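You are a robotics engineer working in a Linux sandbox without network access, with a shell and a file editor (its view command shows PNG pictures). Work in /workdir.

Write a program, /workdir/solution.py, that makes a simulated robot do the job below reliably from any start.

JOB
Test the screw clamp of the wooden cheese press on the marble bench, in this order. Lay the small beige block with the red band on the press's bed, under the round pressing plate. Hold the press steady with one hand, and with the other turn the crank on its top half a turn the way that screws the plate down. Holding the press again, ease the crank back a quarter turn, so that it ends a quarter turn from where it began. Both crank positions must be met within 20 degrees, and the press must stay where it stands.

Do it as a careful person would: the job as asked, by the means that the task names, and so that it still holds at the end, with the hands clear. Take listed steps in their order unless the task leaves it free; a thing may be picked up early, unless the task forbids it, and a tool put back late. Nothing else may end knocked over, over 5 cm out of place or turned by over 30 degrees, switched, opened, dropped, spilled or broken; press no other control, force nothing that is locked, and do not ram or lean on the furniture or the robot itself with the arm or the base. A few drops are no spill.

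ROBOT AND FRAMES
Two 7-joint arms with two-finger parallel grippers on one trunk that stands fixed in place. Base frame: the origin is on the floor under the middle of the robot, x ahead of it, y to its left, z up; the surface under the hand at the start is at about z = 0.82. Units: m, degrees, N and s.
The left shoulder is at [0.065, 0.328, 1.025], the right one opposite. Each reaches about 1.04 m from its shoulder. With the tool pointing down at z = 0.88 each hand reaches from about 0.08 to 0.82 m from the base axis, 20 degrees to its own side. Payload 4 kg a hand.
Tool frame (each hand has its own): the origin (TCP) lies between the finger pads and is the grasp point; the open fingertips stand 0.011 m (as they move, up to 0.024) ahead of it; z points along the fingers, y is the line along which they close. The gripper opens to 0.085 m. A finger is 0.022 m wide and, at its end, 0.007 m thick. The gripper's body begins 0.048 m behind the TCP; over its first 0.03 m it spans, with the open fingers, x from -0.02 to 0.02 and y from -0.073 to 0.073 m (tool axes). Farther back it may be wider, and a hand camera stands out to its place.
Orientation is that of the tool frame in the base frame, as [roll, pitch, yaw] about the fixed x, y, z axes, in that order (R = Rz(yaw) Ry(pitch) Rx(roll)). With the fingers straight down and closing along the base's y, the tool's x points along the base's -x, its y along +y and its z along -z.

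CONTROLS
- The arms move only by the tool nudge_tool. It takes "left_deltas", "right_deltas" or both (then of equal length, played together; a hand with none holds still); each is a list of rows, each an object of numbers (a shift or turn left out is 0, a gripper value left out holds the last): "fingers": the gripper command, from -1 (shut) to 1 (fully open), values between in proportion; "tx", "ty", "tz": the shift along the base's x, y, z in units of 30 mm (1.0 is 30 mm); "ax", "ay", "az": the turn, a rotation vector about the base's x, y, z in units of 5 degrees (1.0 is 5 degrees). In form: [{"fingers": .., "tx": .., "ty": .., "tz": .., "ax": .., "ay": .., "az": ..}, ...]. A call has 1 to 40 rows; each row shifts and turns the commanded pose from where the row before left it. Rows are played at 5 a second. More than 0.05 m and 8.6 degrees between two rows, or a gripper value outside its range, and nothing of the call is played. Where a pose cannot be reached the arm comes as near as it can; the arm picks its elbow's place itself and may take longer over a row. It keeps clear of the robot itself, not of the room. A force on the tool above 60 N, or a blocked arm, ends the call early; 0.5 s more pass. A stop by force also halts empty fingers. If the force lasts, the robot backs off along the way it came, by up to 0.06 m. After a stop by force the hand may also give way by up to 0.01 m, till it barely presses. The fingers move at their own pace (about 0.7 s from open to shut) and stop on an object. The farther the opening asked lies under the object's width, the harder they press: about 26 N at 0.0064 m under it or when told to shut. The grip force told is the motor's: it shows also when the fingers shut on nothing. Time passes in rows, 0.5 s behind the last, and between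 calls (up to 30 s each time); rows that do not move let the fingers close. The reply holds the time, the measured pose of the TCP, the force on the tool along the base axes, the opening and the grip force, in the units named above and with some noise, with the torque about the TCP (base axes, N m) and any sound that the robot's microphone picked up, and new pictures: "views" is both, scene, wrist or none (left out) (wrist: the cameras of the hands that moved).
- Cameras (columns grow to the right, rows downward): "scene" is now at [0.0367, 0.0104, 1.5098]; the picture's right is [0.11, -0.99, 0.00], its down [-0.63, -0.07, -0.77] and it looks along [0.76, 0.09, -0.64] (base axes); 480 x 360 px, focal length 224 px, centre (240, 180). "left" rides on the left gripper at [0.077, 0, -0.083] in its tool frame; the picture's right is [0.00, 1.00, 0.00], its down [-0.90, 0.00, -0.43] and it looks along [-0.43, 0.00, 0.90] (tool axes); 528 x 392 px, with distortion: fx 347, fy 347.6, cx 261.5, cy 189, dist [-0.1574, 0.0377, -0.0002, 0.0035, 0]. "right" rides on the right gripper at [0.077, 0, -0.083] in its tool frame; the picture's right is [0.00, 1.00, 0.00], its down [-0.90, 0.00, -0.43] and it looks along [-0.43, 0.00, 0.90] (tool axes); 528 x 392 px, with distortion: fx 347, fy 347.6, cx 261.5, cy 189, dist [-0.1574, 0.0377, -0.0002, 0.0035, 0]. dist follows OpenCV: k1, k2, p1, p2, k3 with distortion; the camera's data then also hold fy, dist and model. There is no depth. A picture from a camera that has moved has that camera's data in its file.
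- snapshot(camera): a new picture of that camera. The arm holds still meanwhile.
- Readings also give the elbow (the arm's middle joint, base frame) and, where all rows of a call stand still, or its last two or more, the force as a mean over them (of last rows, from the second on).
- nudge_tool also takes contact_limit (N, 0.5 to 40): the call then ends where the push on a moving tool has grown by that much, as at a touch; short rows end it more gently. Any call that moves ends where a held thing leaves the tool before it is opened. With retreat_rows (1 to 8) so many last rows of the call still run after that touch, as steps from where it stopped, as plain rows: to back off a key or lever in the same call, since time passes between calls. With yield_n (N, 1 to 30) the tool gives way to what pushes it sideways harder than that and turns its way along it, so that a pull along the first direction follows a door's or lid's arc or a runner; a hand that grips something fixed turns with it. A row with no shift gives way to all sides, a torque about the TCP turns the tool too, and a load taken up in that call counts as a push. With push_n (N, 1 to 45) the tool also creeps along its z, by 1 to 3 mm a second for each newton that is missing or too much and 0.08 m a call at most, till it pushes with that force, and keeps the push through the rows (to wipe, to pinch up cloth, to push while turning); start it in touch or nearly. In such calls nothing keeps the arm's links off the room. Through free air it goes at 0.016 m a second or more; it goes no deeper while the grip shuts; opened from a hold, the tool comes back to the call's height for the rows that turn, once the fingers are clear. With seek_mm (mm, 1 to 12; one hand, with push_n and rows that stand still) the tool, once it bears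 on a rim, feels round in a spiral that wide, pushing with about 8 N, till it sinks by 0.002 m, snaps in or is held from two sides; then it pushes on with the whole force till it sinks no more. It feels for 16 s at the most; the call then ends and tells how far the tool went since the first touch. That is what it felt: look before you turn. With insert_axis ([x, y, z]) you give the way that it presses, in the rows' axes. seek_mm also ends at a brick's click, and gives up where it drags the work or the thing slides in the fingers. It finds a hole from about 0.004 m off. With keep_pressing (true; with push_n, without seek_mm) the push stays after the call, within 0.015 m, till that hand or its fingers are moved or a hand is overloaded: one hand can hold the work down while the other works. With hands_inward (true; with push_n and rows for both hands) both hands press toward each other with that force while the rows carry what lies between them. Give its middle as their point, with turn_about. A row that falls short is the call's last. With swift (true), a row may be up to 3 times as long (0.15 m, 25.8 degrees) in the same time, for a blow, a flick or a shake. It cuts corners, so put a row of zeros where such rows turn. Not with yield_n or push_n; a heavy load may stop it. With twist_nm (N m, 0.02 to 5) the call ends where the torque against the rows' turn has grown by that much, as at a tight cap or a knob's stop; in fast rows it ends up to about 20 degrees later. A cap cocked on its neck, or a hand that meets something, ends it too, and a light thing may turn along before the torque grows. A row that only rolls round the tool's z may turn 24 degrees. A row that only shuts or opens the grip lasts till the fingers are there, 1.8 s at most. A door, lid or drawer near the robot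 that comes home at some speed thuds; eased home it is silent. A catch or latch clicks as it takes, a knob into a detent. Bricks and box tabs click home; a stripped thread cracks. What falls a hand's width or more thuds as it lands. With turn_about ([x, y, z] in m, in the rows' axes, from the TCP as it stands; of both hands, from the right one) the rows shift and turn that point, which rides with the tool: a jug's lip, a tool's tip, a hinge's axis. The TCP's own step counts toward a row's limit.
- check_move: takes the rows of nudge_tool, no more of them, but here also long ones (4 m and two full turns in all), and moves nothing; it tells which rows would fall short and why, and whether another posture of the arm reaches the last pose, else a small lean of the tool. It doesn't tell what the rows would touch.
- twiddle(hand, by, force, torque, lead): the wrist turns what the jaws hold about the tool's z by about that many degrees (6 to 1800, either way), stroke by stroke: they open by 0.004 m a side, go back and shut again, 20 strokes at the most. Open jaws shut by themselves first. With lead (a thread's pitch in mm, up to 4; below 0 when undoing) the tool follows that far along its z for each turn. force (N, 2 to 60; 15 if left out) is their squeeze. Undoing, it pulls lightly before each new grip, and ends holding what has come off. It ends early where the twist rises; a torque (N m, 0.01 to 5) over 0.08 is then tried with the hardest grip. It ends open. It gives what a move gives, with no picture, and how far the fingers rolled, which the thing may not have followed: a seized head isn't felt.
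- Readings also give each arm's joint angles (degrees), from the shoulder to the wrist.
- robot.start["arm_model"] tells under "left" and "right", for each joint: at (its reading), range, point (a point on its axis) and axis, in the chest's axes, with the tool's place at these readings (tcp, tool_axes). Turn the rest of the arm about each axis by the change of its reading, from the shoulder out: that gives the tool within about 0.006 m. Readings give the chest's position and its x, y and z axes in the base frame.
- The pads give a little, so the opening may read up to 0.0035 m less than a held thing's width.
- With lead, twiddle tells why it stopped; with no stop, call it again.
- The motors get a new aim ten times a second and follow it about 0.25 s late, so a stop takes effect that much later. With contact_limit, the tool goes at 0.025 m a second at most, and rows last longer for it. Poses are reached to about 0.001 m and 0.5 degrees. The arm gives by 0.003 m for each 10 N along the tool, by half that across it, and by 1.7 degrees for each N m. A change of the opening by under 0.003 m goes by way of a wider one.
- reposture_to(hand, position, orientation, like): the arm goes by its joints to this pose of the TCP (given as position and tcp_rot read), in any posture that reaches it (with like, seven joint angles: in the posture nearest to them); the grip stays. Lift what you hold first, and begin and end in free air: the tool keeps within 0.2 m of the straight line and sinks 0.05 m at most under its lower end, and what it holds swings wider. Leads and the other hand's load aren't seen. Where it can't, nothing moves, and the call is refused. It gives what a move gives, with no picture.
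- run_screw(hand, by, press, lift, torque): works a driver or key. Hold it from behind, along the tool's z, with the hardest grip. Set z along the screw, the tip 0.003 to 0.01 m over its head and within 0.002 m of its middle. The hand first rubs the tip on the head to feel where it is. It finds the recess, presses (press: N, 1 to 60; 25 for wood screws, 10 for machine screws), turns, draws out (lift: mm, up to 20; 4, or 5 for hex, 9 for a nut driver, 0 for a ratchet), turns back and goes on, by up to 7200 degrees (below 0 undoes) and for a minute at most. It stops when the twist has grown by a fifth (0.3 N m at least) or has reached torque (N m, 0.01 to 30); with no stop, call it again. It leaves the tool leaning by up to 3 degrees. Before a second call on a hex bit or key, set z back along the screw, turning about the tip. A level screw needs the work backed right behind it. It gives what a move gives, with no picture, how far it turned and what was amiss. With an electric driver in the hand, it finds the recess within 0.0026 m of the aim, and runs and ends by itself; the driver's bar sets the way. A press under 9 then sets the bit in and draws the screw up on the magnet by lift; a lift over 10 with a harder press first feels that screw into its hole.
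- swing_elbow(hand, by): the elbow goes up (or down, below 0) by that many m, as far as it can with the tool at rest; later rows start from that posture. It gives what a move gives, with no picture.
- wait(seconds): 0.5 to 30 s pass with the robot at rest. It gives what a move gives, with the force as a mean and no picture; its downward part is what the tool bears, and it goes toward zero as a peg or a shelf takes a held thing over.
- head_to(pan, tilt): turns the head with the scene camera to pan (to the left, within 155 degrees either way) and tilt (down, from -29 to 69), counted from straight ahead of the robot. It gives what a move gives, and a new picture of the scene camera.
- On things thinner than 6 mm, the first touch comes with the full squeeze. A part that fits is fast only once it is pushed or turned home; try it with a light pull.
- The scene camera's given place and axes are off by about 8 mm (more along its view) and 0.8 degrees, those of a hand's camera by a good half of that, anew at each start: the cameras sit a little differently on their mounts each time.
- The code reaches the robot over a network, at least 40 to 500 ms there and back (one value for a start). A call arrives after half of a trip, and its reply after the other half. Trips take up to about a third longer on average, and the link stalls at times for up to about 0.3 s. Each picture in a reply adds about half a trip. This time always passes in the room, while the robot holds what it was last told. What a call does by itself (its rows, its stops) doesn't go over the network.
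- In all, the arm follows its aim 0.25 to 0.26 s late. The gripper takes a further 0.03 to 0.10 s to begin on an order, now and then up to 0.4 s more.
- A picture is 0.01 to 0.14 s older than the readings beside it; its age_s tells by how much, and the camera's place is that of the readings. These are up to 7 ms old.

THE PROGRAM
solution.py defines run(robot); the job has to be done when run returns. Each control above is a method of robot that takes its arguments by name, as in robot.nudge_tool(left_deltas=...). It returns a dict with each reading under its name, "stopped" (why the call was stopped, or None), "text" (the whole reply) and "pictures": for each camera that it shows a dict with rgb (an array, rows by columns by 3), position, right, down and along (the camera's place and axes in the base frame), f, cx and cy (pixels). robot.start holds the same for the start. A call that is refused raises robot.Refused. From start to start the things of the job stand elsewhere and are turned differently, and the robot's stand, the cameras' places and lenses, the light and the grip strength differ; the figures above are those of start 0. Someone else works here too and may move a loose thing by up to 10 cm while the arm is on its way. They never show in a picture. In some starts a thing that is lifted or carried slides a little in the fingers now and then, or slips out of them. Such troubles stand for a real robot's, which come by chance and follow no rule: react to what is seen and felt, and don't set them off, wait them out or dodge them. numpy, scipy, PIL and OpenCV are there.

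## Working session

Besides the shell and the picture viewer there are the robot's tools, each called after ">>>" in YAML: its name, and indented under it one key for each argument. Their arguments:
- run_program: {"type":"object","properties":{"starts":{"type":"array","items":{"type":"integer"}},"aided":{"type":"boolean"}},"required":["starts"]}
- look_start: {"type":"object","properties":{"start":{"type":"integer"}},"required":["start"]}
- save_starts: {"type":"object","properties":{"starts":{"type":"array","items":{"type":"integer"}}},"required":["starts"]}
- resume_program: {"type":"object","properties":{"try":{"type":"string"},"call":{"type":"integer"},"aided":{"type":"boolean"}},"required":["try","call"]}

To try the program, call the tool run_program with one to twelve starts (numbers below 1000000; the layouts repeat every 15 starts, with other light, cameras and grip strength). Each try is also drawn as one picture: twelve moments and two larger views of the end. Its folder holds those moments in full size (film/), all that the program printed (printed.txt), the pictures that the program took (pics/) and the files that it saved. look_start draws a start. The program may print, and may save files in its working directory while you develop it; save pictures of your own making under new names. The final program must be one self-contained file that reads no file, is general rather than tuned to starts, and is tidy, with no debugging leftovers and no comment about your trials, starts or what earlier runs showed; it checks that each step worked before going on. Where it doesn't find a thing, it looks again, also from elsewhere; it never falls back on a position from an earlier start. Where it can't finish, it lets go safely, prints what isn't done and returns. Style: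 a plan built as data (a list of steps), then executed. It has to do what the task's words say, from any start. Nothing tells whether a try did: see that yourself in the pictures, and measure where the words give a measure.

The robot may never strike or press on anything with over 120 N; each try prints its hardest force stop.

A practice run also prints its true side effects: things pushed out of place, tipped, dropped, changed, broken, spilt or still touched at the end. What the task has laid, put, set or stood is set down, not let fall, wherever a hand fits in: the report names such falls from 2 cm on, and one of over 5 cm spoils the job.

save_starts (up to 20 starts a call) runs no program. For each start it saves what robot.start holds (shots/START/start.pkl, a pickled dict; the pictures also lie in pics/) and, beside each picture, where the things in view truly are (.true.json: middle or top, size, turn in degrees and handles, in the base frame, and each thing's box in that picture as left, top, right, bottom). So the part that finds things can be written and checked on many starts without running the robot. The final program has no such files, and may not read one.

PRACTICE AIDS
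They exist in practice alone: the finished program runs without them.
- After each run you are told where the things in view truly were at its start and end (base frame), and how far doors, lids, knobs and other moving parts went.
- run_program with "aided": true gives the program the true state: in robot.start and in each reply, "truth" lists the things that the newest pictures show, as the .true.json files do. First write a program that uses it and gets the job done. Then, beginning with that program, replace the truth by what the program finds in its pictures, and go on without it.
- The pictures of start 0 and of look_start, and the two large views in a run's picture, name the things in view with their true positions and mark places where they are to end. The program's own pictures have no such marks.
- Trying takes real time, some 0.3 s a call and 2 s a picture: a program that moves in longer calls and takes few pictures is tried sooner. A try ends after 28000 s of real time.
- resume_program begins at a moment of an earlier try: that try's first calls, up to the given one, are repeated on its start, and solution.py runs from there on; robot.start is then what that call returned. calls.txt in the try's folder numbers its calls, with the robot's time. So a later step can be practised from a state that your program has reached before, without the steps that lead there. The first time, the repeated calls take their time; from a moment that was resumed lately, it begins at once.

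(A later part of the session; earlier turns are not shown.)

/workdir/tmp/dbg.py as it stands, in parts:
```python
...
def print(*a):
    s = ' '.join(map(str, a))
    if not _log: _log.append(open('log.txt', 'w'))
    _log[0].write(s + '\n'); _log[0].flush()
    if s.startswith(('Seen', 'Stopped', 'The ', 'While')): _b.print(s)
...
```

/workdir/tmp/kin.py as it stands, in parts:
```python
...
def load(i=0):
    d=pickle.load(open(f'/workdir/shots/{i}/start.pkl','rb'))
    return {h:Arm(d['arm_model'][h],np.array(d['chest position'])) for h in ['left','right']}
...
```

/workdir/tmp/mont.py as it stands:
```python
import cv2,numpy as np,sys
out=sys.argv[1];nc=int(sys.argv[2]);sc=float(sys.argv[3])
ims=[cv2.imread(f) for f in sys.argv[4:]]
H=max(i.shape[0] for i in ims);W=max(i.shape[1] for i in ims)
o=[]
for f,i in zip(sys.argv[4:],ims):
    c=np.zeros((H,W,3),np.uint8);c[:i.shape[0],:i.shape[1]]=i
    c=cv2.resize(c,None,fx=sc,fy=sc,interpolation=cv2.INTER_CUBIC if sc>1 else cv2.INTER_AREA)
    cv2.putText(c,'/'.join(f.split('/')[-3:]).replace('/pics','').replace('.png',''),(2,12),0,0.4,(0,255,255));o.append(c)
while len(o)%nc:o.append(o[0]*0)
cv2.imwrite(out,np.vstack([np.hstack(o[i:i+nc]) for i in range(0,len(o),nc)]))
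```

```bash
cd /workdir && for s in 208 210 214; do echo "== $s"; python3 - <<EOF
import json,glob,os
for f in sorted(glob.glob('runs/027_start$s/pics/*.json')):
    if 'true' in f: continue
    d=json.load(open(f)); print(os.path.basename(f)[:-5], [round(x,3) for x in d['position']], end=' | ')
print()
EOF
sed -n 9,62p runs/027_start$s/calls.txt | sed 's/ s nudge_tool/n/; s/ s snapshot/S/; s/ s reposture_to/R/' | tr '\n' ';'; echo; done
```

```text
== 208
000_left [0.297, 0.334, 1.212] | 000_right [0.295, -0.336, 1.212] | 000_scene [0.032, 0.011, 1.502] | 003_left [0.323, 0.43, 1.303] | 006_right [0.336, -0.445, 1.303] | 007_scene [0.032, 0.011, 1.502] | 010_right [0.391, 0.163, 1.129] | 012_right [0.349, 0.191, 1.129] | 014_right [0.389, 0.208, 1.13] | 020_right [0.369, 0.121, 1.03] | 022_right [0.377, 0.153, 0.987] | 034_right [0.45, 0.195, 1.131] | 036_right [0.407, 0.224, 1.128] | 039_right [0.452, 0.242, 1.129] | 044_right [0.395, 0.172, 1.031] | 046_right [0.423, 0.19, 0.987] | 058_right [0.454, 0.106, 1.109] | 063_right [0.504, 0.121, 1.11] | 065_right [0.548, 0.138, 1.082] | 077_right [0.51, 0.044, 1.111] | 082_right [0.449, -0.076, 1.149] | 091_left [0.428, 0.038, 1.307] | 121_left [0.446, 0.29, 1.306] | 125_right [0.469, -0.065, 1.145] | 127_right [0.451, -0.077, 1.151] | 133_left [0.48, 0.344, 1.306] | 153_left [0.381, 0.245, 1.307] | 
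9 24.8S;10 26.0n;11 26.0S;12 30.0R;13 31.2n;14 35.5n;15 35.6S;16 38.6n;17 38.6S;18 40.9n;19 43.1n;20 47.5n;21 48.9n;22 50.0n;23 53.2n;24 54.2n;25 56.6n;26 56.6S;27 58.2n;28 58.2S;29 59.4n;30 59.5S;31 62.6n;32 63.4n;33 67.8n;34 67.8S;35 70.9n;36 71.0S;37 73.2n;38 75.4n;39 78.1n;40 85.4n;41 88.8n;42 89.9n;43 93.1n;44 95.3n;45 95.4S;46 97.4n;47 98.4n;48 99.3n;49 99.4S;50 102.4n;51 102.5S;52 104.7n;53 106.8n;54 107.8n;55 112.0n;56 114.1n;57 115.2n;58 118.4n;59 120.0n;60 120.1S;61 132.7R;62 139.9R;
== 210
000_left [0.297, 0.334, 1.212] | 000_right [0.296, -0.336, 1.211] | 000_scene [0.035, 0.011, 1.506] | 003_left [0.323, 0.428, 1.304] | 006_right [0.336, -0.442, 1.302] | 007_scene [0.035, 0.011, 1.506] | 010_right [0.422, 0.083, 1.13] | 012_right [0.383, 0.114, 1.131] | 014_right [0.431, 0.129, 1.128] | 020_right [0.411, 0.049, 1.03] | 022_right [0.428, 0.077, 0.986] | 027_right [0.436, 0.079, 1.127] | 030_right [0.377, 0.033, 1.13] | 032_right [0.34, 0.063, 1.13] | 034_right [0.381, 0.081, 1.128] | 040_right [0.349, 0.002, 1.028] | 042_right [0.368, 0.031, 0.986] | 061_right [0.451, 0.032, 1.11] | 065_right [0.498, 0.056, 1.11] | 068_right [0.546, 0.066, 1.082] | 079_right [0.509, 0.092, 1.108] | 085_right [0.473, -0.081, 1.15] | 092_left [0.427, 0.088, 1.306] | 122_left [0.443, 0.341, 1.304] | 126_right [0.489, -0.068, 1.143] | 129_right [0.471, -0.081, 1.15] | 135_left [0.452, 0.36, 1.306] | 155_left [0.381, 0.294, 1.307] | 
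9 24.4S;10 25.7n;11 25.8S;12 28.9n;13 29.9n;14 34.4n;15 34.5S;16 37.5n;17 37.6S;18 41.0n;19 42.5n;20 44.3n;21 44.4S;22 46.4n;23 46.5S;24 48.0n;25 48.1S;26 49.4n;27 49.4S;28 52.8n;29 53.6n;30 58.1n;31 58.2S;32 61.3n;33 61.4S;34 63.6n;35 65.8n;36 70.3n;37 78.4n;38 81.7n;39 82.7n;40 85.9n;41 89.4n;42 92.7n;43 99.2R;44 105.5R;45 105.6S;46 107.6n;47 108.6n;48 109.6n;49 109.7S;50 112.8n;51 113.0S;52 115.2n;53 118.0n;54 119.0n;55 123.1n;56 125.1n;57 126.3n;58 129.5n;59 131.2n;60 131.2S;61 135.1n;62 141.3R;
== 214
000_left [0.296, 0.336, 1.212] | 000_right [0.297, -0.335, 1.212] | 000_scene [0.031, -0.018, 1.502] | 003_left [0.325, 0.435, 1.304] | 006_right [0.338, -0.442, 1.304] | 007_scene [0.031, -0.018, 1.502] | 010_right [0.432, 0.107, 1.129] | 012_right [0.393, 0.138, 1.129] | 014_right [0.438, 0.154, 1.13] | 020_right [0.393, 0.03, 1.008] | 022_right [0.406, 0.073, 0.976] | 028_right [0.42, 0.112, 1.129] | 030_right [0.367, 0.071, 1.129] | 032_right [0.328, 0.102, 1.13] | 035_right [0.373, 0.117, 1.128] | 040_right [0.356, 0.034, 1.032] | 043_right [0.361, 0.068, 0.987] | 058_right [0.453, 0.057, 1.11] | 063_right [0.503, 0.077, 1.111] | 066_right [0.547, 0.092, 1.083] | 077_right [0.513, -0.007, 1.109] | 081_right [0.511, -0.226, 1.15] | 089_left [0.425, -0.01, 1.307] | 119_left [0.442, 0.24, 1.305] | 124_right [0.523, -0.212, 1.143] | 126_right [0.509, -0.226, 1.149] | 132_left [0.475, 0.298, 1.307] | 151_left [0.345, 0.125, 1.307] | 
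9 31.0S;10 32.4n;11 32.5S;12 39.3R;13 40.5n;14 45.0n;15 45.1S;16 48.3n;17 48.5S;18 51.9n;19 53.5n;20 58.9R;21 59.0S;22 61.2n;23 61.4S;24 62.8n;25 63.0S;26 64.3n;27 64.5S;28 69.2R;29 70.0n;30 74.5n;31 74.7S;32 77.8n;33 78.0S;34 80.3n;35 82.6n;36 86.8n;37 94.2n;38 98.2n;39 99.2n;40 102.5n;41 106.4n;42 114.5R;43 120.5R;44 120.6S;45 122.8n;46 123.9n;47 124.9n;48 125.1S;49 128.2n;50 128.4S;51 130.7n;52 133.0n;53 134.1n;54 138.4n;55 140.6n;56 141.7n;57 144.9n;58 146.7n;59 146.9S;60 154.0R;61 159.6R;62 159.7S;
```

View /workdir/runs/027_start208/film.png

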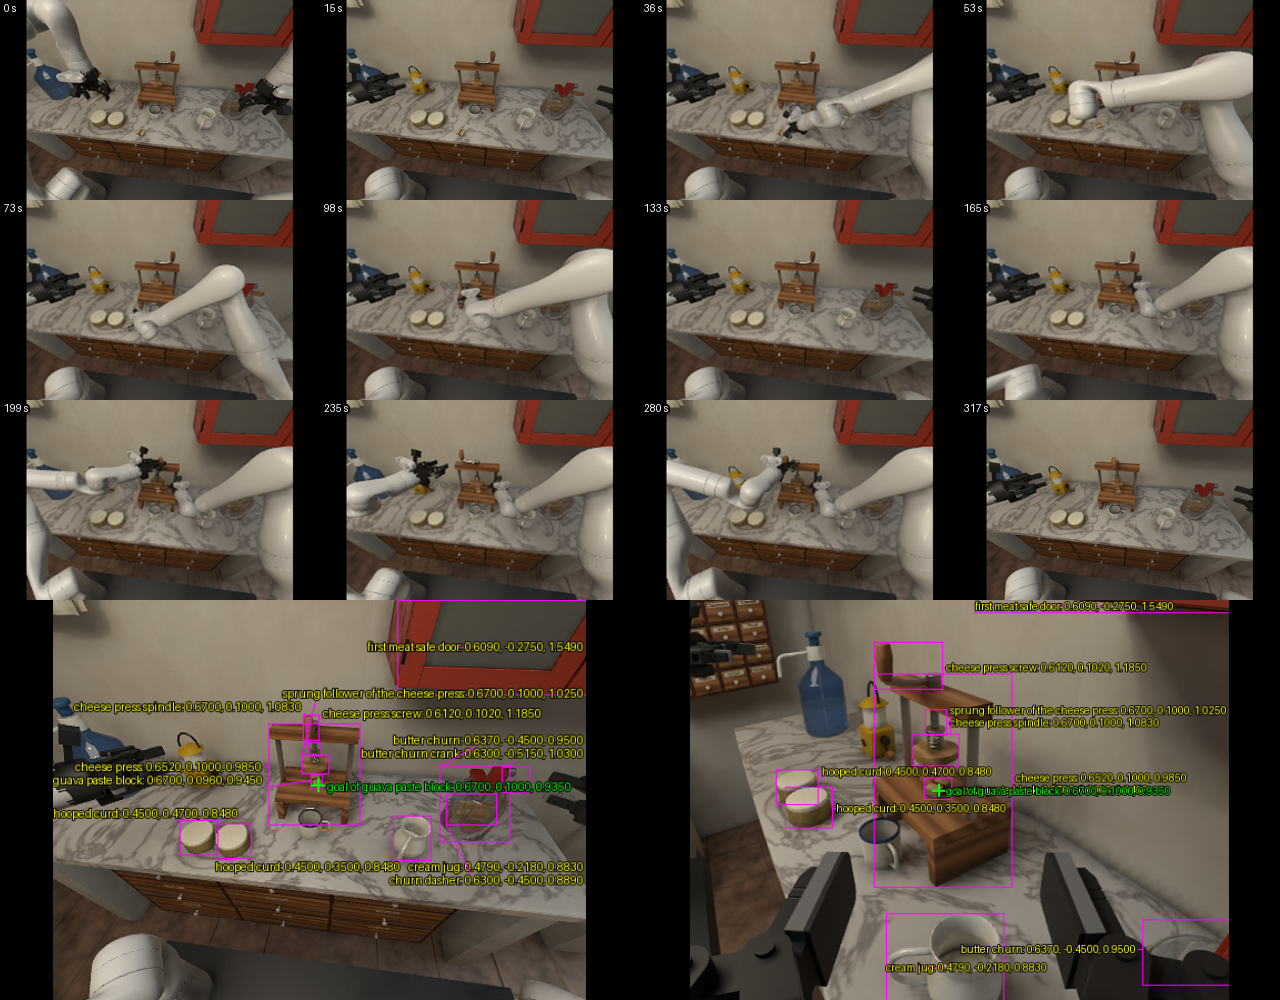

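```bash
cd /workdir && python3 tmp/mont.py tmp/last.png 4 0.6 runs/027_start210/pics/0{14,20,22,27}_right.png runs/027_start214/pics/0{14,20,22,28}_right.png && cmp main.py solution.py && echo same
```

```text
same
```

View /workdir/tmp/last.png

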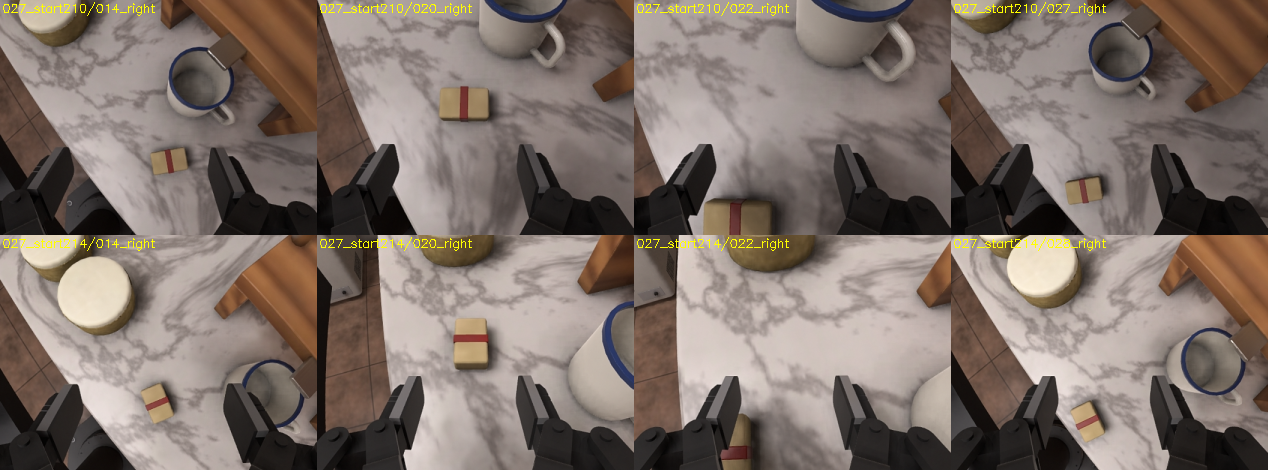

